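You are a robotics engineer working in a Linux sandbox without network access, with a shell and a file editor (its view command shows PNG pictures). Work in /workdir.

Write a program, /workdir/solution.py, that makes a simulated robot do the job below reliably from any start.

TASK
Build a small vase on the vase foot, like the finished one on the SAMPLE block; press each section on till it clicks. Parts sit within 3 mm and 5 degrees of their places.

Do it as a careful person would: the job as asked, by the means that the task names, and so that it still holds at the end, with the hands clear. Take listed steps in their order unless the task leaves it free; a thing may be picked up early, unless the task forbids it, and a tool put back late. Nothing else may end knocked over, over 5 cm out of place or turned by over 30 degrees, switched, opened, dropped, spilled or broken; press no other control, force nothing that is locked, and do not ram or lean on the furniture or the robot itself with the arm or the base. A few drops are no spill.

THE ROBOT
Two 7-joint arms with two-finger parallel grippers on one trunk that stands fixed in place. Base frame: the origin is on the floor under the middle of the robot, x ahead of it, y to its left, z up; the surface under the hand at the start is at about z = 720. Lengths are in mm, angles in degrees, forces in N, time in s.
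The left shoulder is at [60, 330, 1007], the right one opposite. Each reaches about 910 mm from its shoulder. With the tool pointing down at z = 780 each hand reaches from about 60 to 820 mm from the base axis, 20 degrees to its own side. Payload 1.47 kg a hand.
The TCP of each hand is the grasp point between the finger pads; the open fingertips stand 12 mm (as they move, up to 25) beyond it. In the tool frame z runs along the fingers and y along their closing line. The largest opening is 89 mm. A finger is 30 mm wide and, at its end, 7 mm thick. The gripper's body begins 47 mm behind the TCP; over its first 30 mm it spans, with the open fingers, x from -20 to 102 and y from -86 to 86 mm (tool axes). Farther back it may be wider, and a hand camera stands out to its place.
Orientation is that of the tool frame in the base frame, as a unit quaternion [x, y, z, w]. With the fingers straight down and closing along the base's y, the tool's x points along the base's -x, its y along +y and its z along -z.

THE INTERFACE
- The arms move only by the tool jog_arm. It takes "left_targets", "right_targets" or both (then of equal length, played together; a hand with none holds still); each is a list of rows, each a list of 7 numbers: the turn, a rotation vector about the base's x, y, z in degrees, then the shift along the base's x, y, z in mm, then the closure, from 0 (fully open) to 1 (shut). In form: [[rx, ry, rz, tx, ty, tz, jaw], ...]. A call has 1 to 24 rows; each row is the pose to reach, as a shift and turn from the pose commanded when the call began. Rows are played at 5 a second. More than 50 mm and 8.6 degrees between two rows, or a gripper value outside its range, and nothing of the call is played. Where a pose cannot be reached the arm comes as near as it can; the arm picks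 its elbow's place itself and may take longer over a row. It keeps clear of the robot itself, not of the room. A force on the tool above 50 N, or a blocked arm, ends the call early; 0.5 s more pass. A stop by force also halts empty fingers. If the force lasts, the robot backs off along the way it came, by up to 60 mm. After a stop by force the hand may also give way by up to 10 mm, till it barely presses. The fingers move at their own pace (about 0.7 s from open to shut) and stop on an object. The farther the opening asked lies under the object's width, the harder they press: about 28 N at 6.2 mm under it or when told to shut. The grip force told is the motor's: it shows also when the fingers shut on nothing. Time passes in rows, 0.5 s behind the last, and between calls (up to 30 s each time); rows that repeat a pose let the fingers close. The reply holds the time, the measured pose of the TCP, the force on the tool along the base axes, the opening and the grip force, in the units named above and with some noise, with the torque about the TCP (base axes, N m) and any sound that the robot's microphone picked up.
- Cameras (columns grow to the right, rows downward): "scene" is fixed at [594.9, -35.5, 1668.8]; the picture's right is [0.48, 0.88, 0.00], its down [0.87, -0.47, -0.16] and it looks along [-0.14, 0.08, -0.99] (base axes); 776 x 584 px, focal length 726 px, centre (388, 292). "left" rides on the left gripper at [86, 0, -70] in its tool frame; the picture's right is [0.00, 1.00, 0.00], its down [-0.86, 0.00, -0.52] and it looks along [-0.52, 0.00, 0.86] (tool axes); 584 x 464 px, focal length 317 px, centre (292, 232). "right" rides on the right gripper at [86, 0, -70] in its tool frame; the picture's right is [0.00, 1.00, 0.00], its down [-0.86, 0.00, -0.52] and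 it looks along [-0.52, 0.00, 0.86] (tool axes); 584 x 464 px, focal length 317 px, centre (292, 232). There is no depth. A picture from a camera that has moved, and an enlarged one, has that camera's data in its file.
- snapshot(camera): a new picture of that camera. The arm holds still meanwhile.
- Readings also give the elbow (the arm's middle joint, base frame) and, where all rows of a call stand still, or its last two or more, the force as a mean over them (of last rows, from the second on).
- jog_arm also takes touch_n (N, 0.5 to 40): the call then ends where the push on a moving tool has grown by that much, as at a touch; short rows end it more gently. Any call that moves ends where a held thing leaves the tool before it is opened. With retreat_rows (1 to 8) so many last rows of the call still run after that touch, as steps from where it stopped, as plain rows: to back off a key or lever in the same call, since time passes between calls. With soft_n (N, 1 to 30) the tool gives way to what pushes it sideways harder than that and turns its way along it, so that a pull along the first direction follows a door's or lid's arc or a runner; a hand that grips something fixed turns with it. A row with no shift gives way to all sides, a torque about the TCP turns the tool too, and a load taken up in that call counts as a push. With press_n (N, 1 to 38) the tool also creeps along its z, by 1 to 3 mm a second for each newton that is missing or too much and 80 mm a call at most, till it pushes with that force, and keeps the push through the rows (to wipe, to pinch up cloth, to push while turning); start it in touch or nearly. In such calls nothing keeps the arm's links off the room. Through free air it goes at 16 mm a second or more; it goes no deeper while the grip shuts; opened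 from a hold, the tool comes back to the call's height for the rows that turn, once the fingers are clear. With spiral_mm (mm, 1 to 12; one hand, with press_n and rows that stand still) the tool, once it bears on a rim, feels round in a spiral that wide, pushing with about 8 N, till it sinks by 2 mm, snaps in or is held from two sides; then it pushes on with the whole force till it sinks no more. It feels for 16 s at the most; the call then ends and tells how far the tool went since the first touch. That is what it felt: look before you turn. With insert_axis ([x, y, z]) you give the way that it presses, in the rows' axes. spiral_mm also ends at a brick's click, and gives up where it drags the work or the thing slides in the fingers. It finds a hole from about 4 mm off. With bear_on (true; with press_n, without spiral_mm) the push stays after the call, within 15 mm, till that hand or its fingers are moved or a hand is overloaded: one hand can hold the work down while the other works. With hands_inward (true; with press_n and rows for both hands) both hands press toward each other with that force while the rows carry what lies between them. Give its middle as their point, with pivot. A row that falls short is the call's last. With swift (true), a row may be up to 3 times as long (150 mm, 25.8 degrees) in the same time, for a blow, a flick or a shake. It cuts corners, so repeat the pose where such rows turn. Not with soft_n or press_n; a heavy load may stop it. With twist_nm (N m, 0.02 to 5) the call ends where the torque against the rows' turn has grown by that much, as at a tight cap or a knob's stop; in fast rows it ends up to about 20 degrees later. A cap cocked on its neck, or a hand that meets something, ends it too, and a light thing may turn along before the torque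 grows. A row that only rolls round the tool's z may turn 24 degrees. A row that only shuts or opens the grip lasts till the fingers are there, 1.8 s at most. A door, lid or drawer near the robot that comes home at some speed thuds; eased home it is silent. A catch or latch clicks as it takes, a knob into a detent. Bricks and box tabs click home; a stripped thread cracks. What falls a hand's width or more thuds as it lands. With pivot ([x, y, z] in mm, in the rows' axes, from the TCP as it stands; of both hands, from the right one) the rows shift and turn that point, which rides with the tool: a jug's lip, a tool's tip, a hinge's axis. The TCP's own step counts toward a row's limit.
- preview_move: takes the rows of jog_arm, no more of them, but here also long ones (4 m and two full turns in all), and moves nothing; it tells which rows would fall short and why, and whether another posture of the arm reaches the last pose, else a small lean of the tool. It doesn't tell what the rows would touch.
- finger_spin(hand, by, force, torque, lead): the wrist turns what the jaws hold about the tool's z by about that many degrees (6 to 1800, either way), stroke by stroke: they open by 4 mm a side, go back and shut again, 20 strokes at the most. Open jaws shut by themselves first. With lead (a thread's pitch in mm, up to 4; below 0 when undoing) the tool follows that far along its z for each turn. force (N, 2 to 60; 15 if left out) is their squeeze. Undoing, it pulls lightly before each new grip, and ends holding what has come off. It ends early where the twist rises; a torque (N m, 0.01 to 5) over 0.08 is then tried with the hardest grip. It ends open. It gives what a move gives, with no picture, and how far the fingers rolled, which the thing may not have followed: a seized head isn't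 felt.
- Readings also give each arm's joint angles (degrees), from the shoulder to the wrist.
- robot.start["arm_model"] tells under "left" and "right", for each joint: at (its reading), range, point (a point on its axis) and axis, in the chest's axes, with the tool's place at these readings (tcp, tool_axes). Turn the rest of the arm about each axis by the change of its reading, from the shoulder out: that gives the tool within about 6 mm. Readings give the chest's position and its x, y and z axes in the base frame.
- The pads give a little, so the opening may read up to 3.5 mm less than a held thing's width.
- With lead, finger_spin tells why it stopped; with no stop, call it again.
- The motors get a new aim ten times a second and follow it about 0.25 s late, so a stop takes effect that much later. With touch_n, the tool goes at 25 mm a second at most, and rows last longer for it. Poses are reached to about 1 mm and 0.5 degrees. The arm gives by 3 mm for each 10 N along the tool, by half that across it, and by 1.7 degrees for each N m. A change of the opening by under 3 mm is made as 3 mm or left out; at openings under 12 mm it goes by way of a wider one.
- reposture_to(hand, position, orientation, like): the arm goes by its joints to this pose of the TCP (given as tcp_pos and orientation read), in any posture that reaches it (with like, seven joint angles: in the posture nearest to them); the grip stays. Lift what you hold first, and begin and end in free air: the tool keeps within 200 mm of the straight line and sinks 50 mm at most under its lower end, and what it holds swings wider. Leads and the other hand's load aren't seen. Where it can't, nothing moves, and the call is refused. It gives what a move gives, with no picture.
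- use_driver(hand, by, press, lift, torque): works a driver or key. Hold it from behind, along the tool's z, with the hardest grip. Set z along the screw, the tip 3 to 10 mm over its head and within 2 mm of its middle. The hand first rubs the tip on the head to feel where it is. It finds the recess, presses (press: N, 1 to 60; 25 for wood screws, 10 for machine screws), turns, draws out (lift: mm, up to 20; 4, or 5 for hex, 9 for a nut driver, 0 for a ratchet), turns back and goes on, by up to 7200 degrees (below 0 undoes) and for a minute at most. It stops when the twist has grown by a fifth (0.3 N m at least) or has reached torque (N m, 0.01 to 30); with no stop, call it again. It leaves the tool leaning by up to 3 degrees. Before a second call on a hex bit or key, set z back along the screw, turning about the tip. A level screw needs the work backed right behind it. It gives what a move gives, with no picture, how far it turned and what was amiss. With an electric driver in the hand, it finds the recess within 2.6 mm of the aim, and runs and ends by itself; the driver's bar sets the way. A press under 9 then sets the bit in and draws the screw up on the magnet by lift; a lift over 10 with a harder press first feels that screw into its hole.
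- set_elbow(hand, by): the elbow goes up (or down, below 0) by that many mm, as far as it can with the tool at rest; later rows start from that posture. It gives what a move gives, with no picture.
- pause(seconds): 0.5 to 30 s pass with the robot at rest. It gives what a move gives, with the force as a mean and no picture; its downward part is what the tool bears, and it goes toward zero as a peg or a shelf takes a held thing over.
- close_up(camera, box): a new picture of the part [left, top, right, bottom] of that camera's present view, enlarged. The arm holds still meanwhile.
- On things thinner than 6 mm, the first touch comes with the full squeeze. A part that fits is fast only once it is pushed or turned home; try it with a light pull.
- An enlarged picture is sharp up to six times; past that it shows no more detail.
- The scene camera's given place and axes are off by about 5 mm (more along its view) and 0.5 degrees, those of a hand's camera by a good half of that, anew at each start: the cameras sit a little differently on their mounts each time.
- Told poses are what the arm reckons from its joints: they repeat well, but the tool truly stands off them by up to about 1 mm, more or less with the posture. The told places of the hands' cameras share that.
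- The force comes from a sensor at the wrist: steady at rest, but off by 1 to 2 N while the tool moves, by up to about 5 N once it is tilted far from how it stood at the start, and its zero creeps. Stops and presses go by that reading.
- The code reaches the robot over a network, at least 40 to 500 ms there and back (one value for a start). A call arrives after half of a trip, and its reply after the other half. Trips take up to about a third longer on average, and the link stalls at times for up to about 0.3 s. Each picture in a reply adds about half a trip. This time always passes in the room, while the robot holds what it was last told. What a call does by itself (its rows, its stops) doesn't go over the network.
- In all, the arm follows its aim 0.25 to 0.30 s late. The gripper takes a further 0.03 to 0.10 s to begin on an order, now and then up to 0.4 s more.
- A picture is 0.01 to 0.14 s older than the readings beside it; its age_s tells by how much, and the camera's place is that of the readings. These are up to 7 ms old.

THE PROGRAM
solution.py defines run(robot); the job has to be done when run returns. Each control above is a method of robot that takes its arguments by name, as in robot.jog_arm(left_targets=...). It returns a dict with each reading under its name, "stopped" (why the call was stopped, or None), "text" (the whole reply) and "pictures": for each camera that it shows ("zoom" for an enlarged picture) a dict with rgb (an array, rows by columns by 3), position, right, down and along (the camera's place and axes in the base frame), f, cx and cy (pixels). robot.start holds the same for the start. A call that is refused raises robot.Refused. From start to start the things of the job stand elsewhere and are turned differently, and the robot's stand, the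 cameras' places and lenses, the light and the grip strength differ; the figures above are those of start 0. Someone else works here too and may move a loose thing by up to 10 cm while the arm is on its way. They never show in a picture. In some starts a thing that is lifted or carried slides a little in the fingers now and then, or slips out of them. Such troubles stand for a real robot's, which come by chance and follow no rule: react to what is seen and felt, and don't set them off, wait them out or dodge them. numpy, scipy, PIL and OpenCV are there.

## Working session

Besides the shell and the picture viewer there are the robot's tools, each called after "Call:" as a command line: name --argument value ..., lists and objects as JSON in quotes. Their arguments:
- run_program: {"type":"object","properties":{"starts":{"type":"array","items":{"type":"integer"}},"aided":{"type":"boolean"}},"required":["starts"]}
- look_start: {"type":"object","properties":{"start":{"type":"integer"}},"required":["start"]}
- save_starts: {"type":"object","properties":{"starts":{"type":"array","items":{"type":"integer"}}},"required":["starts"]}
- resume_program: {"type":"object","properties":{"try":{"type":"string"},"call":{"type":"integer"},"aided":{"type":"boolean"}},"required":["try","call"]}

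Start 0 reads:
time_s: 0.0
left_tcp_pos: [395.3, 240.0, 1053.7]
left_orientation: [0.001, 1.0, 0.001, 0.0]
left_wrist_force: [0.0, 0.0, 0.0]
left_torque: [0.0, 0.0, 0.0]
left_gripper_width: 88.8
left_finger_force: 0.0
left_joint angles: [68.9, -36.4, -40.0, 126.2, -22.6, 83.8, -142.6]
left_elbow: [40.1, 474.0, 1267.2]
right_tcp_pos: [473.4, -217.3, 996.2]
right_orientation: [-0.001, 1.0, 0.0, 0.0]
right_wrist_force: [0.0, 0.0, 0.0]
right_torque: [0.0, 0.0, 0.0]
right_gripper_width: 88.8
right_finger_force: 0.1
right_joint angles: [96.9, -32.1, -68.4, 120.0, -30.8, 75.3, -139.5]
right_elbow: [124.9, -463.1, 1265.1]
chest position: [0.1, -0.0, 1006.9]
chest axes: [[1.0, 0.0002, 0.0], [-0.0002, 1.0, 0.0], [0.0, 0.0, 1.0]]
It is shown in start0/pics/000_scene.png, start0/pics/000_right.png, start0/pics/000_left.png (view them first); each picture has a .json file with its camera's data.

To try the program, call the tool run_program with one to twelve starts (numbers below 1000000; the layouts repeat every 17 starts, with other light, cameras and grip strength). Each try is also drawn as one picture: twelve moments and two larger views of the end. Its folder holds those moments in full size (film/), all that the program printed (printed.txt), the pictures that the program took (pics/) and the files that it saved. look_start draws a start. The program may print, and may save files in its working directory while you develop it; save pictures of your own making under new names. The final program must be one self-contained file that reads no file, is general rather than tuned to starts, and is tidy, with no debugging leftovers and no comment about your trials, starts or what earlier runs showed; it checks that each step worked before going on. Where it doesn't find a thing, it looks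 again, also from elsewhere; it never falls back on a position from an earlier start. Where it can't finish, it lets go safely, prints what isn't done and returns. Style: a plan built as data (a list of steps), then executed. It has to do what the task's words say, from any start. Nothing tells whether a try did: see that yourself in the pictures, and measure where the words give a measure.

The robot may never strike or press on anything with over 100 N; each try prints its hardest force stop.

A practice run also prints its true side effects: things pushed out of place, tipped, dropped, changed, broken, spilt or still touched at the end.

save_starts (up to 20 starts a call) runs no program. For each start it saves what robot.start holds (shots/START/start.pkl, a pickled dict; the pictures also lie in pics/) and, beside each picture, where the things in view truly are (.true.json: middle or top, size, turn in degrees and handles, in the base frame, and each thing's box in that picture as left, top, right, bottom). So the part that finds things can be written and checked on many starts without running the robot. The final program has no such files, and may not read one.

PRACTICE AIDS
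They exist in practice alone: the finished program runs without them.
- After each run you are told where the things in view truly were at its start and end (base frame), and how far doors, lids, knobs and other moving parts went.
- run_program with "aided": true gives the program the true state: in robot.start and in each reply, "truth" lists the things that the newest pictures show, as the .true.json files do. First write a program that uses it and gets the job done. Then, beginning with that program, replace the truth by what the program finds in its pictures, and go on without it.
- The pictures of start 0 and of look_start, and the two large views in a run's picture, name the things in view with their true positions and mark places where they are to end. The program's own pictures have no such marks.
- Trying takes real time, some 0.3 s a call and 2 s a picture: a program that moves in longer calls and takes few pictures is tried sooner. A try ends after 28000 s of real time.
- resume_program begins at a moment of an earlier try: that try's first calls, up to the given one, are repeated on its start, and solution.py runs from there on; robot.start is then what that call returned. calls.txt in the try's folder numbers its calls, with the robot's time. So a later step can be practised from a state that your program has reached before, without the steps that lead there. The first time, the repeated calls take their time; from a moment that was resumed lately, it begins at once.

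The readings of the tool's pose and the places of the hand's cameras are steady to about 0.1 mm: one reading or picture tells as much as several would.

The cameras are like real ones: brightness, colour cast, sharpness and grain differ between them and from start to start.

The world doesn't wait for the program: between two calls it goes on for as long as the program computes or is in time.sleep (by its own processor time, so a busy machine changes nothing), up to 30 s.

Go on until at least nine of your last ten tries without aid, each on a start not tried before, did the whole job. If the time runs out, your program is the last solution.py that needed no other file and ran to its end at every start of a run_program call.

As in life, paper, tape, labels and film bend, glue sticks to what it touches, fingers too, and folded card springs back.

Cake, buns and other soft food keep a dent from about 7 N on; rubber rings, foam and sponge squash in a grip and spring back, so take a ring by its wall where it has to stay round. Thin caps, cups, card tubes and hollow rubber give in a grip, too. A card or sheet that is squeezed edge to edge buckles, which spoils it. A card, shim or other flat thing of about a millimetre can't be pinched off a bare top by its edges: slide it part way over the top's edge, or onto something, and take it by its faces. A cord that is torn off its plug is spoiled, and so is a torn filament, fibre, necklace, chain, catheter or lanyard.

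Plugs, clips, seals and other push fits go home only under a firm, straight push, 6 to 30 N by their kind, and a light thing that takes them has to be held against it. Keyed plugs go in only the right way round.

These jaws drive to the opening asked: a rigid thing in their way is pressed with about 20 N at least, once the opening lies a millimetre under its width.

```bash
cd /workdir; ls -laR . | head -50; for f in start0/pics/*.json; do echo $f; cat $f; echo; done; nproc; free -g; python3 -V
```

```text
.:
total 16
drwxr-xr-x  4 agent agent 4096 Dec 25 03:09 .
drwxr-xr-x 22 root  root  4096 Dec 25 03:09 ..
drwxr-xr-x  2 agent agent 4096 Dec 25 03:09 pics
drwxr-xr-x  3 agent agent 4096 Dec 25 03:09 start0

./pics:
total 8
drwxr-xr-x 2 agent agent 4096 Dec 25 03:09 .
drwxr-xr-x 4 agent agent 4096 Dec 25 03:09 ..

./start0:
total 12
drwxr-xr-x 3 agent agent 4096 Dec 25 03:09 .
drwxr-xr-x 4 agent agent 4096 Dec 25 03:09 ..
drwxr-xr-x 2 agent agent 4096 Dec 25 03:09 pics

./start0/pics:
total 1412
drwxr-xr-x 2 agent agent   4096 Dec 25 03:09 .
drwxr-xr-x 3 agent agent   4096 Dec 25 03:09 ..
-rw-r--r-- 1 agent agent    192 Jan  1  1970 000_left.json
-rw-r--r-- 1 agent agent 374134 Jan  1  1970 000_left.png
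-rw-r--r-- 1 agent agent    195 Jan  1  1970 000_right.json
-rw-r--r-- 1 agent agent 431624 Jan  1  1970 000_right.png
-rw-r--r-- 1 agent agent    194 Jan  1  1970 000_scene.json
-rw-r--r-- 1 agent agent 614305 Jan  1  1970 000_scene.png
start0/pics/000_left.json
{"position": [308.4, 240.2, 1123.6], "right": [0.0009, 1.0, 0.0021], "down": [0.8557, -0.002, 0.5175], "along": [0.5175, 0.0013, -0.8557], "f": 316.9, "cx": 292.0, "cy": 232.0, "age_s": 0.042}
start0/pics/000_right.json
{"position": [388.2, -217.2, 1065.9], "right": [-0.0015, 1.0, -0.0005], "down": [0.8557, 0.0015, 0.5175], "along": [0.5175, 0.0004, -0.8557], "f": 316.9, "cx": 292.0, "cy": 232.0, "age_s": 0.029}
start0/pics/000_scene.json
{"position": [594.9, -35.5, 1668.8], "right": [0.4766, 0.8791, 0.0], "down": [0.8681, -0.4706, -0.1577], "along": [-0.1386, 0.0751, -0.9875], "f": 725.5, "cx": 388.0, "cy": 292.0, "age_s": 0.05}
2
               total        used        free      shared  buff/cache   available
Mem:               3           0           3           0           0           3
Swap:              0           0           0
Python 3.13.15
```

View /workdir/start0/pics/000_scene.png

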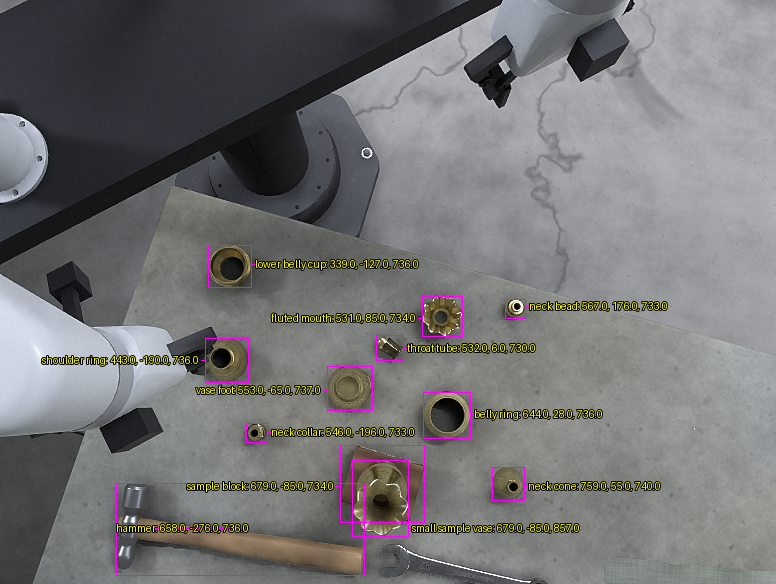

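View /workdir/start0/pics/000_right.png

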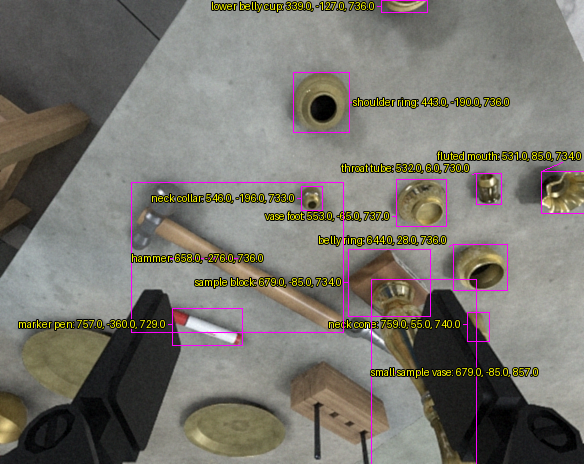

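View /workdir/start0/pics/000_left.png

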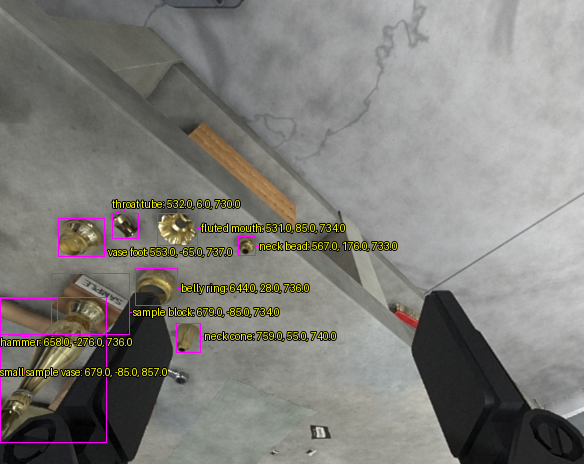

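Call:
save_starts --starts '[0,1,2,3,4,5,6,7,8,9,10,11,12,13,14,15,16]'

```text
shots/0: start.pkl, pics/000_scene.true.json, pics/000_right.true.json, pics/000_left.true.json
shots/1: start.pkl, pics/000_scene.true.json, pics/000_right.true.json, pics/000_left.true.json
shots/2: start.pkl, pics/000_scene.true.json, pics/000_right.true.json, pics/000_left.true.json
shots/3: start.pkl, pics/000_scene.true.json, pics/000_right.true.json, pics/000_left.true.json
shots/4: start.pkl, pics/000_scene.true.json, pics/000_right.true.json, pics/000_left.true.json
shots/5: start.pkl, pics/000_scene.true.json, pics/000_right.true.json, pics/000_left.true.json
shots/6: start.pkl, pics/000_scene.true.json, pics/000_right.true.json, pics/000_left.true.json
shots/7: start.pkl, pics/000_scene.true.json, pics/000_right.true.json, pics/000_left.true.json
shots/8: start.pkl, pics/000_scene.true.json, pics/000_right.true.json, pics/000_left.true.json
shots/9: start.pkl, pics/000_scene.true.json, pics/000_right.true.json, pics/000_left.true.json
shots/10: start.pkl, pics/000_scene.true.json, pics/000_right.true.json, pics/000_left.true.json
shots/11: start.pkl, pics/000_scene.true.json, pics/000_right.true.json, pics/000_left.true.json
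shots/12: start.pkl, pics/000_scene.true.json, pics/000_right.true.json, pics/000_left.true.json
shots/13: start.pkl, pics/000_scene.true.json, pics/000_right.true.json, pics/000_left.true.json
shots/14: start.pkl, pics/000_scene.true.json, pics/000_right.true.json, pics/000_left.true.json
shots/15: start.pkl, pics/000_scene.true.json, pics/000_right.true.json, pics/000_left.true.json
shots/16: start.pkl, pics/000_scene.true.json, pics/000_right.true.json, pics/000_left.true.json
```

```bash
cd /workdir; ls shots/0 shots/0/pics; cat shots/0/pics/000_scene.true.json; echo; python3 -c "
import pickle
d=pickle.load(open('shots/0/start.pkl','rb'))
for k,v in d.items():
    if k=='pictures':
        for c,p in v.items(): print(c,{a:(b if a!='rgb' else b.shape) for a,b in p.items()})
    else: print(k,v)
"; pip list 2>/dev/null
```

```text
shots/0:
pics
start.pkl

shots/0/pics:
000_left.json
000_left.png
000_left.true.json
000_right.json
000_right.png
000_right.true.json
000_scene.json
000_scene.png
000_scene.true.json
{"time_s": 0.0, "things": [{"name": "vase foot", "centre": [553.0, -65.0, 737.0], "size": [55.0, 55.0, 34.0], "yaw": -129.0, "tilt": 0, "foot_top_z": [720.0, 754.0], "box": [327, 366, 372, 410]}, {"name": "lower belly cup", "centre": [339.0, -127.0, 736.0], "size": [55.0, 55.0, 31.0], "yaw": 4.0, "tilt": 0, "foot_top_z": [720.0, 751.0], "box": [208, 245, 251, 287]}, {"name": "belly ring", "centre": [644.0, 28.0, 736.0], "size": [59.0, 59.0, 32.0], "yaw": -171.0, "tilt": 0, "foot_top_z": [720.0, 752.0], "box": [423, 392, 470, 438]}, {"name": "shoulder ring", "centre": [443.0, -190.0, 736.0], "size": [58.0, 58.0, 32.0], "yaw": -16.0, "tilt": 0, "foot_top_z": [720.0, 752.0], "box": [205, 338, 248, 382]}, {"name": "neck cone", "centre": [759.0, 55.0, 740.0], "size":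 [41.0, 41.0, 41.0], "yaw": 25.0, "tilt": 0, "foot_top_z": [720.0, 761.0], "box": [492, 467, 524, 500]}, {"name": "neck collar", "centre": [546.0, -196.0, 733.0], "size": [24.0, 24.0, 26.0], "yaw": -120.0, "tilt": 0, "foot_top_z": [720.0, 746.0], "box": [246, 423, 267, 442]}, {"name": "neck bead", "centre": [567.0, 176.0, 733.0], "size": [25.0, 25.0, 26.0], "yaw": -70.0, "tilt": 0, "foot_top_z": [720.0, 746.0], "box": [505, 299, 525, 318]}, {"name": "throat tube", "centre": [532.0, 6.0, 730.0], "size": [22.0, 22.0, 31.0], "yaw": 103.0, "tilt": 87, "foot_top_z": [716.0, 744.0], "box": [376, 335, 403, 360]}, {"name": "fluted mouth", "centre": [531.0, 85.0, 734.0], "size": [50.0, 50.0, 27.0], "yaw": 49.0, "tilt": 0, "foot_top_z": [720.0, 747.0], "box": [422, 296, 462, 336]}, {"name": "small sample vase", "centre": [679.0, -85.0, 857.0], "size": [59.0, 59.0, 218.0], "yaw": -135.0, "tilt": 0, "foot_top_z": [748.0, 966.0], "box": [352, 460, 408, 536]}, {"name": "hammer", "centre": [658.0, -276.0, 736.0], "size": [310.0, 106.0, 31.0], "yaw": -127.0, "tilt": 0, "foot_top_z": [720.0, 751.0], "handles": [[700.0, -220.0, 733.0]], "box": [116, 483, 364, 575]}, {"name": "sample block", "centre": [679.0, -85.0, 734.0], "size": [90.0, 70.0, 28.0], "yaw": -135.0, "tilt": 0, "foot_top_z": [720.0, 748.0], "box": [340, 445, 424, 522]}, {"name": "marker pen", "centre": [757.0, -360.0, 729.0], "size": [135.0, 20.0, 18.0], "yaw": -120.0, "tilt": 0, "foot_top_z": [720.0, 738.0]}]}
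stopped None
text time_s: 0.0
left_tcp_pos: [395.3, 240.0, 1053.7]
left_orientation: [0.001, 1.0, 0.001, 0.0]
left_wrist_force: [0.0, 0.0, 0.0]
left_torque: [0.0, 0.0, 0.0]
left_gripper_width: 88.8
left_finger_force: 0.0
left_joint angles: [68.9, -36.4, -40.0, 126.2, -22.6, 83.8, -142.6]
left_elbow: [40.1, 474.0, 1267.2]
right_tcp_pos: [473.4, -217.3, 996.2]
right_orientation: [-0.001, 1.0, 0.0, 0.0]
right_wrist_force: [0.0, 0.0, 0.0]
right_torque: [0.0, 0.0, 0.0]
right_gripper_width: 88.8
right_finger_force: 0.1
right_joint angles: [96.9, -32.1, -68.4, 120.0, -30.8, 75.3, -139.5]
right_elbow: [124.9, -463.1, 1265.1]
chest position: [0.1, -0.0, 1006.9]
chest axes: [[1.0, 0.0002, 0.0], [-0.0002, 1.0, 0.0], [0.0, 0.0, 1.0]]
time_s 0.0
left_tcp_pos [395.3, 240.0, 1053.7]
left_orientation [0.001, 1.0, 0.001, 0.0]
left_wrist_force [0.0, 0.0, 0.0]
left_torque [0.0, 0.0, 0.0]
left_gripper_width 88.8
left_finger_force 0.0
left_joint angles [68.9, -36.4, -40.0, 126.2, -22.6, 83.8, -142.6]
left_elbow [40.1, 474.0, 1267.2]
right_tcp_pos [473.4, -217.3, 996.2]
right_orientation [-0.001, 1.0, 0.0, 0.0]
right_wrist_force [0.0, 0.0, 0.0]
right_torque [0.0, 0.0, 0.0]
right_gripper_width 88.8
right_finger_force 0.1
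right_joint angles [96.9, -32.1, -68.4, 120.0, -30.8, 75.3, -139.5]
right_elbow [124.9, -463.1, 1265.1]
chest position [0.1, -0.0, 1006.9]
chest axes [[1.0, 0.0002, 0.0], [-0.0002, 1.0, 0.0], [0.0, 0.0, 1.0]]
scene {'position': array([ 594.9,  -35.5, 1668.8]), 'right': array([0.4766, 0.8791, 0.    ]), 'down': array([ 0.8681, -0.4706, -0.1577]), 'along': array([-0.1386,  0.0751, -0.9875]), 'f': 725.5, 'cx': 388.0, 'cy': 292.0, 'age_s': 0.05, 'rgb': (584, 776, 3)}
right {'position': array([ 388.2, -217.2, 1065.9]), 'right': array([-1.5e-03,  1.0e+00, -5.0e-04]), 'down': array([0.8557, 0.0015, 0.5175]), 'along': array([ 5.175e-01,  4.000e-04, -8.557e-01]), 'f': 316.9, 'cx': 292.0, 'cy': 232.0, 'age_s': 0.029, 'rgb': (464, 584, 3)}
left {'position': array([ 308.4,  240.2, 1123.6]), 'right': array([9.0e-04, 1.0e+00, 2.1e-03]), 'down': array([ 0.8557, -0.002 ,  0.5175]), 'along': array([ 0.5175,  0.0013, -0.8557]), 'f': 316.9, 'cx': 292.0, 'cy': 232.0, 'age_s': 0.042, 'rgb': (464, 584, 3)}
arm_model {'left': {'at': [68.87, -36.36, -39.96, 126.22, -22.62, 83.77, -142.65], 'range': [[-175.0, 175.0], [-116.0, 118.0], [-175.0, 175.0], [-3.0, 181.0], [-175.0, 175.0], [-95.0, 178.0], [-175.0, 175.0]], 'point': [[60.0, 330.0, 0.0], [60.0, 330.0, 0.0], [-2.6, 492.0, 236.0], [40.5, 473.9, 259.8], [335.1, 285.7, 293.5], [335.1, 285.7, 293.5], [395.4, 239.7, 196.5]], 'axis': [[0.0, 0.0, -1.0], [0.9328, 0.3605, 0.0], [0.2137, -0.5529, -0.8053], [0.5285, 0.7588, -0.3808], [-0.7891, 0.6044, 0.1093], [0.6082, 0.7938, 0.0018], [-0.0004, -0.0019, 1.0]], 'slides': [False, False, False, False, False, False, False], 'tcp': [395.5, 240.0, 46.7], 'tool_axes': [[-1.0, 0.0019, -0.0004], [0.0019, 1.0, 0.0019], [0.0004, 0.0019, -1.0]]}, 'right': {'at': [96.86, -32.14, -68.39, 119.99, -30.79, 75.32, -139.52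], 'range': [[-175.0, 175.0], [-116.0, 118.0], [-175.0, 175.0], [-3.0, 181.0], [-175.0, 175.0], [-95.0, 178.0], [-175.0, 175.0]], 'point': [[60.0, -330.0, 0.0], [60.0, -330.0, 0.0], [78.6, -484.8, 248.1], [125.1, -462.7, 258.4], [415.6, -266.7, 236.0], [415.6, -266.7, 236.0], [473.4, -217.3, 138.9]], 'axis': [[0.0, 0.0, 1.0], [-0.9928, -0.1194, 0.0], [0.0635, -0.5282, 0.8467], [-0.4596, 0.7376, 0.4947], [0.7355, 0.6283, -0.2536], [-0.6497, 0.7602, -0.0006], [0.0003, -0.0006, -1.0]], 'slides': [False, False, False, False, False, False, False], 'tcp': [473.4, -217.4, -10.9], 'tool_axes': [[-1.0, -0.0007, -0.0003], [-0.0007, 1.0, -0.0006], [0.0003, -0.0006, -1.0]]}}
```

```bash
cd /workdir; mkdir -p v; python3 -c "
from PIL import Image
import pickle
for k in range(3):
    W=Image.new('RGB',(776*3,584*2))
    for i in range(6):
        s=k*6+i
        if s>16: break
        d=pickle.load(open(f'shots/{s}/start.pkl','rb'))
        W.paste(Image.fromarray(d['pictures']['scene']['rgb']),(776*(i%3),584*(i//3)))
    W.resize((1940,973)).save(f'v/scenes{k}.png')
for s in range(17):
    d=pickle.load(open(f'shots/{s}/start.pkl','rb'))
    p=d['pictures']['scene']
    print(s,p['position'],p['along'],p['f'],d['left_tcp_pos'],d['right_tcp_pos'],d['left_joint angles'],d['right_joint angles'],d['chest position'])
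"
```

```text
0 [ 594.9  -35.5 1668.8] [-0.1386  0.0751 -0.9875] 725.5 [395.3, 240.0, 1053.7] [473.4, -217.3, 996.2] [68.9, -36.4, -40.0, 126.2, -22.6, 83.8, -142.6] [96.9, -32.1, -68.4, 120.0, -30.8, 75.3, -139.5] [0.1, -0.0, 1006.9]
1 [ 362.9  168.9 1764.8] [-0.0785  0.016  -0.9968] 718.1 [333.3, 514.5, 1012.6] [461.1, 43.2, 1034.8] [-56.3, -30.8, 18.2, 136.4, 9.6, 73.4, 136.6] [37.6, 13.8, 6.2, 88.6, -1.5, 77.7, -136.0] [-0.0, -0.1, 1007.1]
2 [ 670.1 -246.9 1639.7] [-0.191   0.2925 -0.937 ] 646.8 [426.2, 179.7, 1063.4] [428.1, -176.6, 1059.1] [73.1, -23.1, -41.7, 117.4, -15.3, 80.6, -143.8] [65.7, -20.1, -36.2, 117.7, -12.0, 79.0, -146.5] [0.0, -0.1, 1007.0]
3 [ 233.2  261.8 1706. ] [ 0.0344  0.0176 -0.9993] 698.4 [398.8, 501.3, 1049.7] [457.3, 69.4, 1033.0] [-42.2, -19.8, 13.1, 122.6, 4.3, 76.9, 149.0] [40.7, 17.2, 5.4, 84.3, -1.6, 78.6, -133.8] [0.0, 0.0, 1006.9]
4 [ 309.2  -31.1 1689. ] [ 0.2857 -0.0739 -0.9555] 698.9 [422.4, 190.6, 1068.1] [529.1, -251.9, 979.8] [72.4, -25.0, -41.3, 117.7, -16.5, 82.0, -143.7] [112.8, -50.6, -78.3, 110.2, -49.4, 85.8, -134.4] [0.1, -0.1, 1006.8]
5 [ 681.   101.7 1722.7] [-0.2526  0.0045 -0.9676] 761.4 [461.1, 268.4, 1018.2] [453.8, -92.1, 984.3] [72.5, -25.8, -53.9, 122.0, -21.4, 75.1, -152.8] [25.5, -2.4, 5.6, 116.8, 0.2, 65.6, -149.0] [0.2, 0.1, 1006.9]
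6 [ 378.4   16.4 1740.6] [ 0.0203 -0.0261 -0.9995] 691.3 [536.7, 195.1, 971.6] [457.1, -247.1, 1005.0] [3.9, 4.8, 12.4, 110.6, -1.2, 64.6, -163.1] [90.8, -38.7, -62.7, 122.7, -34.5, 79.7, -138.8] [0.0, 0.2, 1006.8]
7 [ 841.2   84.5 1663.6] [-0.3749 -0.045  -0.926 ] 696.5 [453.8, 281.2, 994.4] [441.0, -141.9, 1064.6] [87.2, -43.6, -62.7, 125.3, -38.3, 80.6, -140.1] [64.6, -13.3, -33.9, 112.4, -7.6, 78.6, -147.4] [-0.0, -0.0, 1007.1]
8 [ 441.1   98.7 1667.1] [ 0.0489 -0.0805 -0.9956] 802.3 [398.9, 234.3, 1043.2] [439.9, -143.2, 994.3] [69.3, -35.3, -40.8, 127.2, -22.4, 81.6, -142.5] [66.8, -12.5, -37.6, 122.8, -8.3, 67.4, -147.0] [0.0, 0.1, 1007.0]
9 [7.9500e+02 3.0000e-01 1.6752e+03] [-0.3077  0.0058 -0.9515] 678.0 [413.2, 207.8, 1076.6] [432.7, -164.2, 1000.9] [82.0, -33.9, -46.5, 118.1, -23.9, 86.9, -137.9] [66.6, -16.9, -38.4, 124.8, -11.2, 69.1, -146.5] [-0.1, 0.0, 1007.0]
10 [ 601.6  232.7 1685.9] [-0.1072 -0.2456 -0.9634] 802.3 [419.6, 195.5, 1064.4] [445.1, -127.3, 1032.5] [72.0, -26.3, -41.2, 119.1, -17.2, 81.7, -143.5] [52.4, -9.2, -22.9, 115.3, -3.7, 73.2, -149.1] [0.0, 0.2, 1007.0]
11 [ 716.8  -65.4 1632.2] [-0.3431 -0.0176 -0.9391] 637.4 [450.4, 107.0, 1007.1] [422.6, -188.4, 1036.7] [29.5, -5.1, 0.3, 115.9, 0.0, 69.2, -150.3] [65.8, -22.8, -37.5, 122.8, -14.0, 76.0, -146.0] [-0.1, -0.2, 1007.0]
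12 [ 236.7  142.1 1662. ] [ 0.0719  0.2085 -0.9754] 802.3 [415.5, 487.4, 1037.3] [385.0, 70.2, 1054.4] [-79.2, -26.8, 45.4, 122.5, 19.2, 77.7, 138.6] [46.5, 7.2, 4.8, 94.0, -0.6, 78.8, -128.7] [-0.2, -0.1, 1007.0]
13 [ 480.8  -78.3 1687.4] [ 0.0475  0.0451 -0.9978] 623.9 [481.5, 185.3, 978.1] [404.8, -225.3, 1063.1] [31.1, -4.9, -11.7, 120.5, -1.2, 64.3, -160.1] [64.5, -30.6, -36.6, 123.1, -17.8, 82.5, -145.7] [0.0, -0.2, 1007.0]
14 [ 282.1   -6.8 1628.7] [ 0.3035  0.1342 -0.9433] 746.1 [392.7, 244.2, 1076.1] [483.8, -85.9, 1044.7] [82.7, -44.5, -45.5, 121.8, -29.9, 92.5, -134.6] [22.8, 1.8, 7.2, 102.0, -0.3, 76.2, -149.9] [0.0, 0.0, 1007.0]
15 [ 725.2  175.5 1687.3] [-0.2299 -0.1954 -0.9534] 680.0 [424.4, 184.2, 1025.0] [461.0, -189.5, 1003.1] [72.7, -23.9, -43.1, 123.9, -16.6, 74.7, -143.4] [98.1, -30.6, -66.1, 119.9, -28.8, 75.5, -136.7] [0.0, 0.1, 1007.1]
16 [ 515.2  234.6 1658.9] [-0.058  -0.2985 -0.9527] 802.3 [415.0, 204.4, 1026.4] [598.6, -226.3, 978.9] [38.1, -20.6, -16.0, 126.8, -5.8, 73.1, -155.2] [-48.8, 46.3, 85.4, 93.3, -46.4, 84.3, -139.5] [-0.0, 0.0, 1007.1]
```

View /workdir/v/scenes0.png

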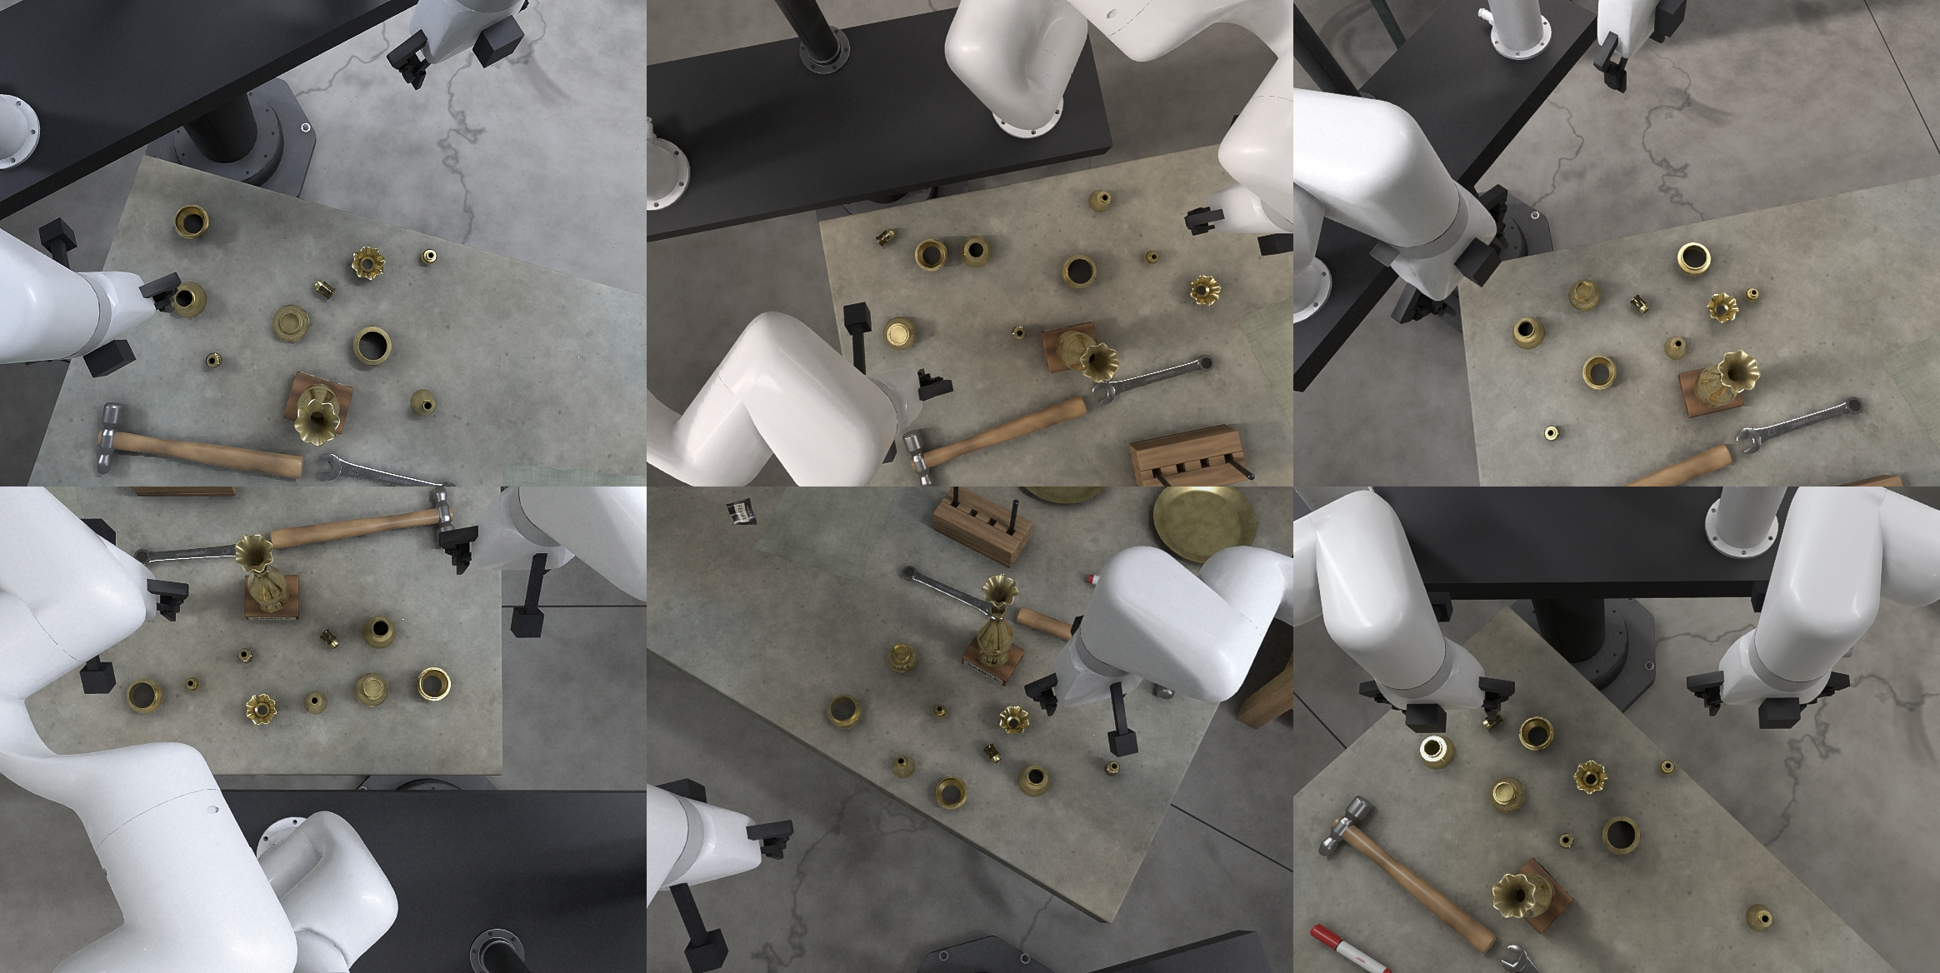

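View /workdir/v/scenes1.png

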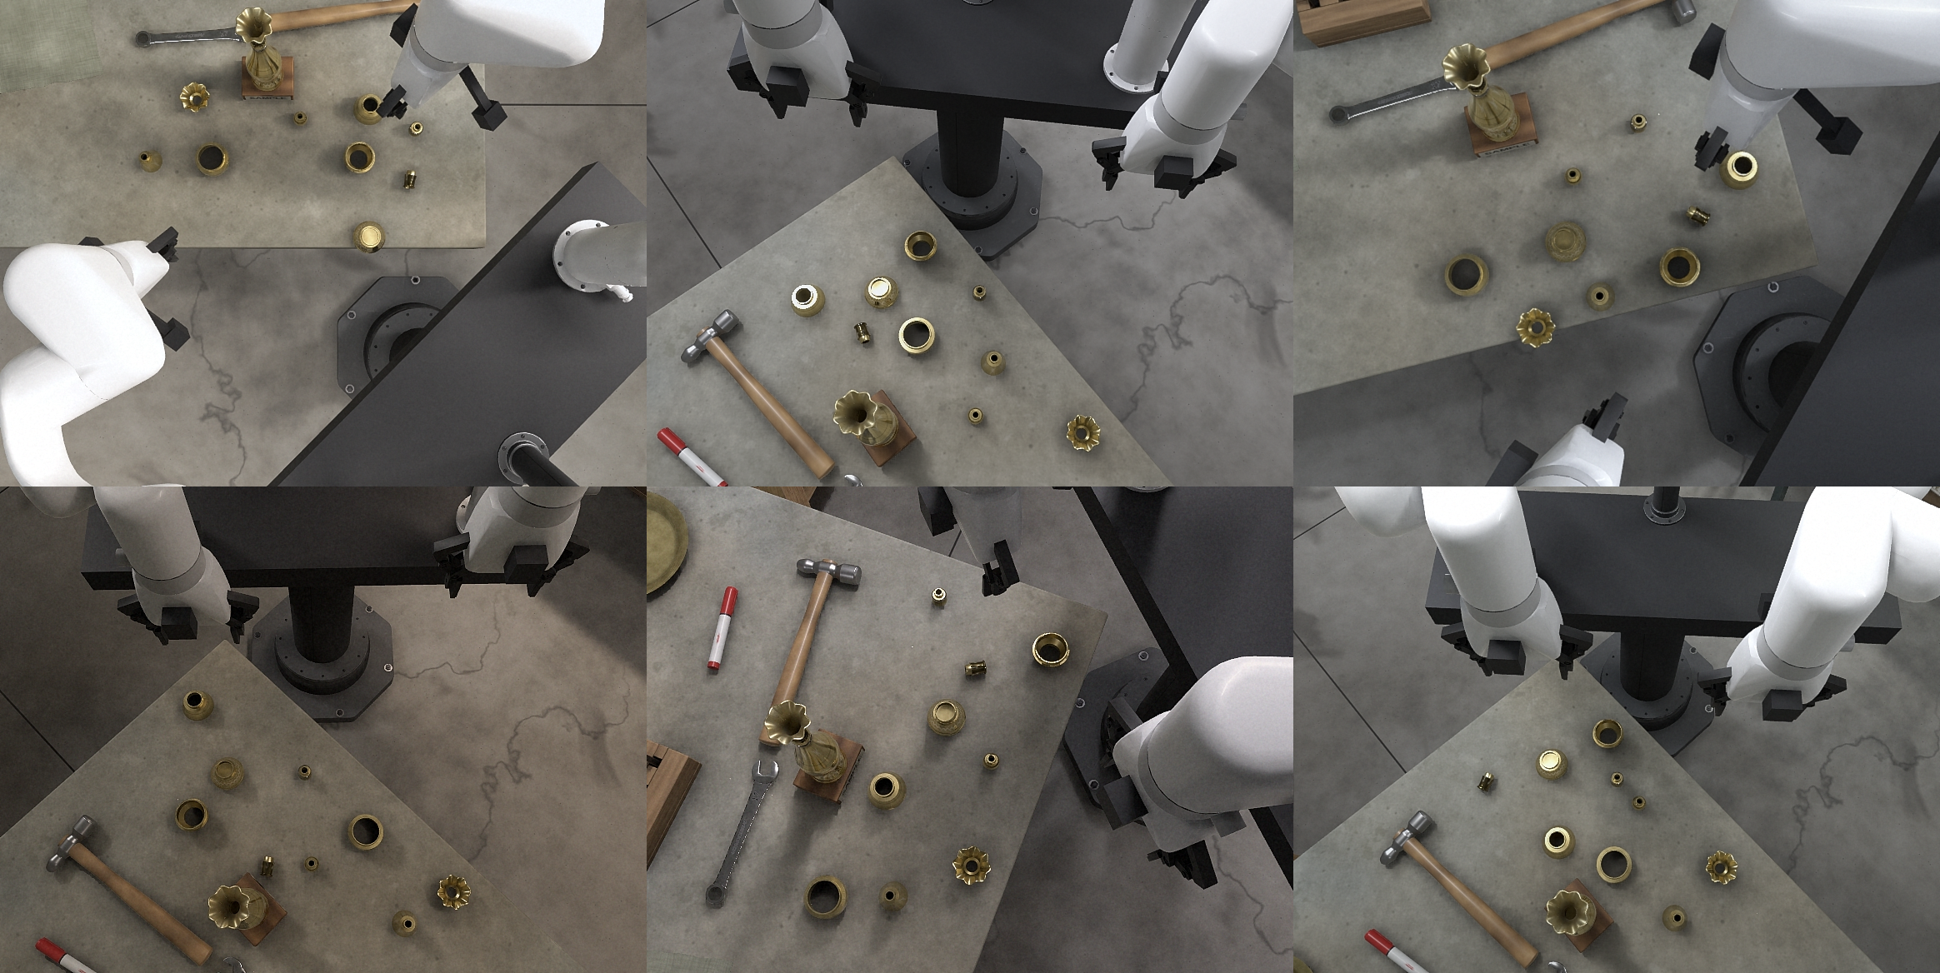

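View /workdir/v/scenes2.png

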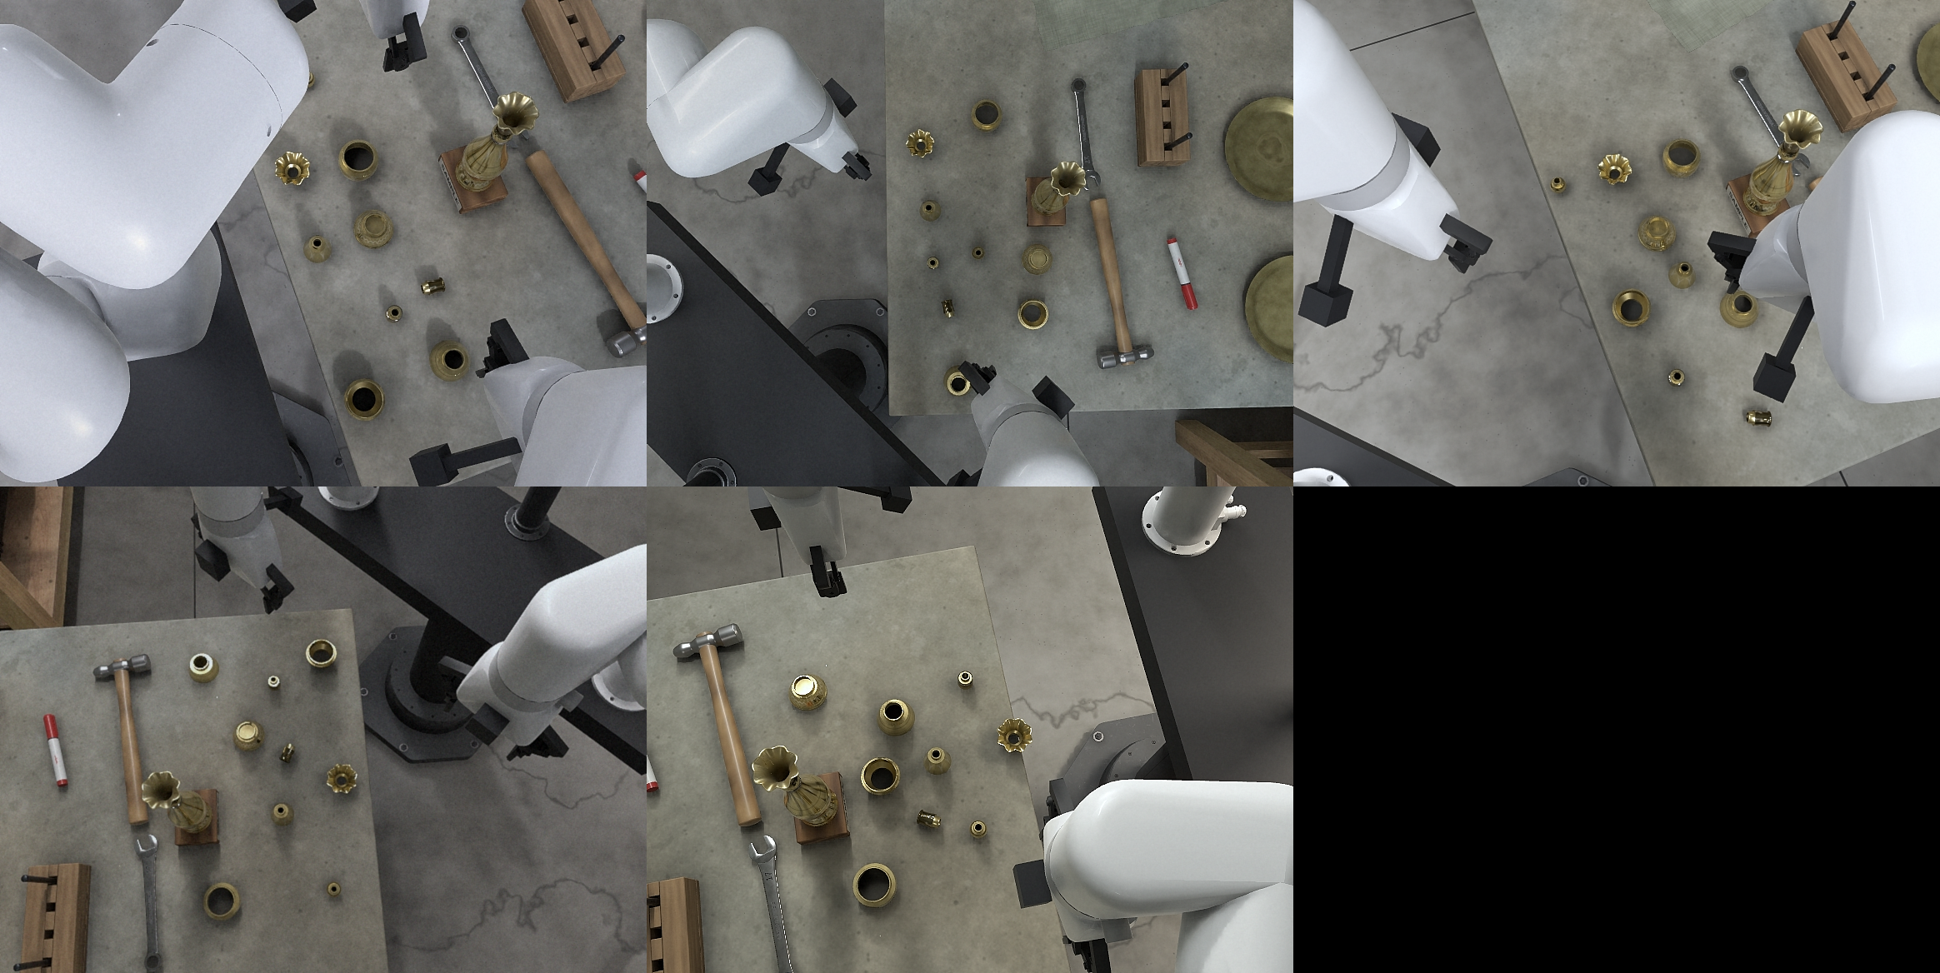

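```bash
mkdir -p /workdir/dev; cd /workdir; cat > dev/base.py <<'EOF'
import numpy as np, pickle, json
from scipy.spatial.transform import Rotation as Rot
from PIL import Image

def unit(v):
    v=np.asarray(v,float); return v/np.linalg.norm(v)
DOWN=np.diag([-1.,1.,-1.])
CAM_P=np.array([86.,0,-70])
CAM_A=unit([-0.5175,0,0.8557])
def down(yaw): return Rot.from_euler('z',yaw,degrees=True).as_matrix()@DOWN
class Arm:
    def __init__(s,robot,name):
        s.robot=robot; s.name=name; s.last=robot.start
        s.p=np.array(robot.start[name+'_tcp_pos'],float)
        s.R=Rot.from_quat(robot.start[name+'_orientation']).as_matrix()
        s.jaw=0.
    def get(s,k): return s.last[s.name+'_'+k]
    def go(s,p=None,R=None,jaw=None,step=45,turn=8,hold=0,**kw):
        p=s.p if p is None else np.array(p,float); R=s.R if R is None else R
        if jaw is not None: s.jaw=jaw
        rv=Rot.from_matrix(R@s.R.T).as_rotvec(degrees=True); d=p-s.p
        n=max(1,int(np.ceil(max(np.linalg.norm(d)/step,np.linalg.norm(rv)/turn))))
        p0,R0=s.p.copy(),s.R.copy()
        fr=[(i+1)/n for i in range(n)]+[1.]*hold
        done=0.
        for k in range(0,len(fr),24):
            part=fr[k:k+24]
            rows=[[*(rv*(f-done)),*(d*(f-done)),s.jaw] for f in part]
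            s.last=s.robot.jog_arm(**{s.name+'_targets':[[float(x) for x in r] for r in rows]},**kw)
            done=part[-1]
            if s.last['stopped']:
                print('STOPPED',s.last['stopped'])
                s.p=np.array(s.get('tcp_pos'),float); s.R=Rot.from_quat(s.get('orientation')).as_matrix()
                return s.last
        s.p=p; s.R=R
        return s.last
def proj(pic,P):
    d=np.asarray(P,float)-pic['position']
    z=d@pic['along']
    return np.stack([pic['cx']+pic['f']*(d@pic['right'])/z,pic['cy']+pic['f']*(d@pic['down'])/z],-1)
def look_pose(target,az,el,dist):
    """camera looks toward azimuth az (deg), el deg below horizontal"""
    a=np.radians(az); e=np.radians(el)
    tilt=el-58.84
    R=Rot.from_euler('z',az,degrees=True).as_matrix()@Rot.from_euler('y',tilt,degrees=True).as_matrix()@DOWN
    cam=np.asarray(target,float)-dist*(R@CAM_A)
    return cam-R@CAM_P,R
def zoom(robot,cam,pic,P,size):
    u,v=proj(pic,P); d=(np.asarray(P,float)-pic['position'])@pic['along']
    h=size*pic['f']/d/2; H,W=pic['rgb'].shape[:2]; w=h*W/H
    box=[int(max(0,u-w)),int(max(0,v-h)),int(min(W,u+w)),int(min(H,v+h))]
    return robot.close_up(camera=cam,box=box)
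EOF
cat > dev/e1.py <<'EOF'
def run(robot):
    T={}
    tr=robot.start['truth']
    print(type(tr), tr if not isinstance(tr,list) else tr[0])
    things=tr if isinstance(tr,list) else tr['things']
    for t in things: T[t['name']]=np.array(t['centre'])
    a=Arm(robot,'right')
    sc=robot.start['pictures']['scene']
    out={}
    for n in ['vase foot','throat tube']:
        r=zoom(robot,'scene',sc,T[n],130)
        print(r['text'], r['pictures'].keys(), {k:(v if k!='rgb' else v.shape) for k,v in r['pictures']['zoom'].items()})
    # side view of the sample
    p,R=look_pose(T['small sample vase'],20,15,330)
    print(p)
    r=a.go(p,R); print(r['text'], r['pictures'].keys())
    pic=robot.snapshot(camera='right')['pictures']['right']
    out['sample']=zoom(robot,'right',pic,T['small sample vase'],270)['pictures']['zoom']
    for k,dz in enumerate([-75,0,75]):
        out['sample%d'%k]=zoom(robot,'right',pic,T['small sample vase']+[0,0,dz],100)['pictures']['zoom']
    pickle.dump(out,open('e1.pkl','wb'))
EOF
cat dev/base.py dev/e1.py > solution.py
```

```text
(no output)
```

Call:
run_program --starts '[0]' --aided true

```text
start 0: the program ran to its end; ended at 3 s after 8 calls; force stops 0; side effects: none; picture: runs/002_start0/film.png
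truly, at the start (base frame, mm): vase foot middle [553.0, -65.0, 737.0], turned -129.0 degrees; lower belly cup middle [339.0, -127.0, 736.0], turned 4.0 degrees; belly ring middle [644.0, 28.0, 736.0], turned -171.0 degrees; shoulder ring middle [443.0, -190.0, 736.0], turned -16.0 degrees; neck cone middle [759.0, 55.0, 740.0], turned 25.0 degrees; neck collar middle [546.0, -196.0, 733.0], turned -120.0 degrees; neck bead middle [567.0, 176.0, 733.0], turned -70.0 degrees; throat tube middle [532.0, 6.0, 730.0], turned 103.0 degrees; fluted mouth middle [531.0, 85.0, 734.0], turned 49.0 degrees; small sample vase middle [679.0, -85.0, 857.0], turned -135.0 degrees; hammer middle [658.0, -276.0, 736.0], turned -127.0 degrees; sample block middle [679.0, -85.0, 734.0], turned -135.0 degrees; marker pen middle [757.0, -360.0, 729.0], turned -120.0 degrees
truly, at the end (base frame, mm): vase foot middle [553.0, -65.0, 737.0], turned -129.0 degrees; lower belly cup middle [339.0, -127.0, 736.0], turned 4.0 degrees; belly ring middle [644.0, 28.0, 736.0], turned -171.0 degrees; shoulder ring middle [443.0, -190.0, 736.0], turned -16.0 degrees; neck cone middle [759.0, 55.0, 740.0], turned 25.0 degrees; neck collar middle [546.0, -196.0, 733.0], turned -120.0 degrees; neck bead middle [567.0, 176.0, 733.0], turned -70.0 degrees; throat tube middle [532.0, 6.0, 730.0], turned 103.0 degrees; fluted mouth middle [531.0, 85.0, 734.0], turned 49.0 degrees; small sample vase middle [679.0, -85.0, 857.0], turned -135.0 degrees; sample block middle [679.0, -85.0, 734.0], turned -135.0 degrees; hammer middle [658.0, -276.0, 736.0], turned -127.0 degrees; marker pen middle [757.0, -360.0, 729.0], turned -120.0 degrees; spanner middle [827.0, -49.0, 725.0], turned -130.0 degrees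; ring punch middle [901.0, -179.0, 790.0], turned -135.0 degrees
<class 'list'> {'name': 'vase foot', 'centre': [553.0, -65.0, 737.0], 'size': [55.0, 55.0, 34.0], 'yaw': -129.0, 'tilt': 0, 'foot_top_z': [720.0, 754.0]}
5.73 times; it has an f, cx and cy of its own dict_keys(['zoom']) {'position': array([ 594.9,  -35.5, 1668.8]), 'right': array([0.4766, 0.8791, 0.    ]), 'down': array([ 0.8681, -0.4706, -0.1577]), 'along': array([-0.1386,  0.0751, -0.9875]), 'f': 4153.6, 'cx': 597.0, 'cy': -263.4, 'age_s': 0.053, 'rgb': (584, 776, 3)}
5.78 times; it has an f, cx and cy of its own dict_keys(['zoom']) {'position': array([ 594.9,  -35.5, 1668.8]), 'right': array([0.4766, 0.8791, 0.    ]), 'down': array([ 0.8681, -0.4706, -0.1577]), 'along': array([-0.1386,  0.0751, -0.9875]), 'f': 4194.8, 'cx': 362.0, 'cy': -34.7, 'age_s': 0.032, 'rgb': (584, 776, 3)}
[ 483.31211    -156.22456716  951.46513065]
time_s: 2.3
left_tcp_pos: [395.3, 239.7, 1053.8]
left_orientation: [0.001, 1.0, 0.001, 0.0]
left_wrist_force: [0.0, -0.1, -0.1]
left_torque: [0.0, 0.01, 0.0]
left_gripper_width: 88.8
left_finger_force: 0.0
left_joint angles: [68.9, -36.4, -39.9, 126.2, -22.6, 83.8, -142.6]
left_elbow: [40.1, 474.0, 1267.2]
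right_tcp_pos: [483.0, -157.0, 951.5]
right_orientation: [-0.161, 0.913, 0.065, 0.37]
right_wrist_force: [0.0, -0.1, 1.1]
right_torque: [-0.02, 0.11, 0.0]
right_gripper_width: 88.8
right_finger_force: 0.0
right_joint angles: [76.4, -31.8, -60.4, 150.0, -91.5, 19.3, -108.2]
right_elbow: [73.0, -469.0, 1270.1]
right joints allow a turn about the tool's z of: [280.0, -60.0]
chest position: [0.1, -0.1, 1006.9]
chest axes: [[1.0, 0.0, 0.0], [0.0, 1.0, 0.0001], [0.0, -0.0001, 1.0]] dict_keys([])
```

```bash
cd /workdir; ls -R runs | head -50; cat runs/002_start0/calls.txt; python3 -c "
from PIL import Image
import glob
fs=sorted(glob.glob('runs/002_start0/pics/*.png')); print(fs)
fs=[f for f in fs if '000_' not in f]
W=Image.new('RGB',(776*2,584+464*2))
for i,f in enumerate(fs[:2]): W.paste(Image.open(f),(776*i,0))
for i,f in enumerate(fs[3:]): W.paste(Image.open(f),(776*(i%2),584+464*(i//2)))
W.save('v/a.png')
"
```

```text
runs:
002_start0

runs/002_start0:
calls.txt
e1.pkl
film
film.png
pics
printed.txt
solution.py

runs/002_start0/film:
00_0s.png
01_0s.png
02_0s.png
03_0s.png
04_0s.png
05_0s.png
06_3s.png
07_3s.png
08_3s.png
09_3s.png
10_3s.png
11_3s.png

runs/002_start0/pics:
000_left.json
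000_left.png
000_right.json
000_right.png
000_scene.json
000_scene.png
001_zoom.json
001_zoom.png
002_zoom.json
002_zoom.png
004_right.json
004_right.png
005_zoom.json
005_zoom.png
006_zoom.json
006_zoom.png
007_zoom.json
007_zoom.png
008_zoom.json
008_zoom.png
1 0.2 s close_up
2 0.3 s close_up
3 2.3 s jog_arm
4 2.4 s snapshot
5 2.5 s close_up
6 2.7 s close_up
7 2.9 s close_up
8 3.1 s close_up
['runs/002_start0/pics/000_left.png', 'runs/002_start0/pics/000_right.png', 'runs/002_start0/pics/000_scene.png', 'runs/002_start0/pics/001_zoom.png', 'runs/002_start0/pics/002_zoom.png', 'runs/002_start0/pics/004_right.png', 'runs/002_start0/pics/005_zoom.png', 'runs/002_start0/pics/006_zoom.png', 'runs/002_start0/pics/007_zoom.png', 'runs/002_start0/pics/008_zoom.png']
```

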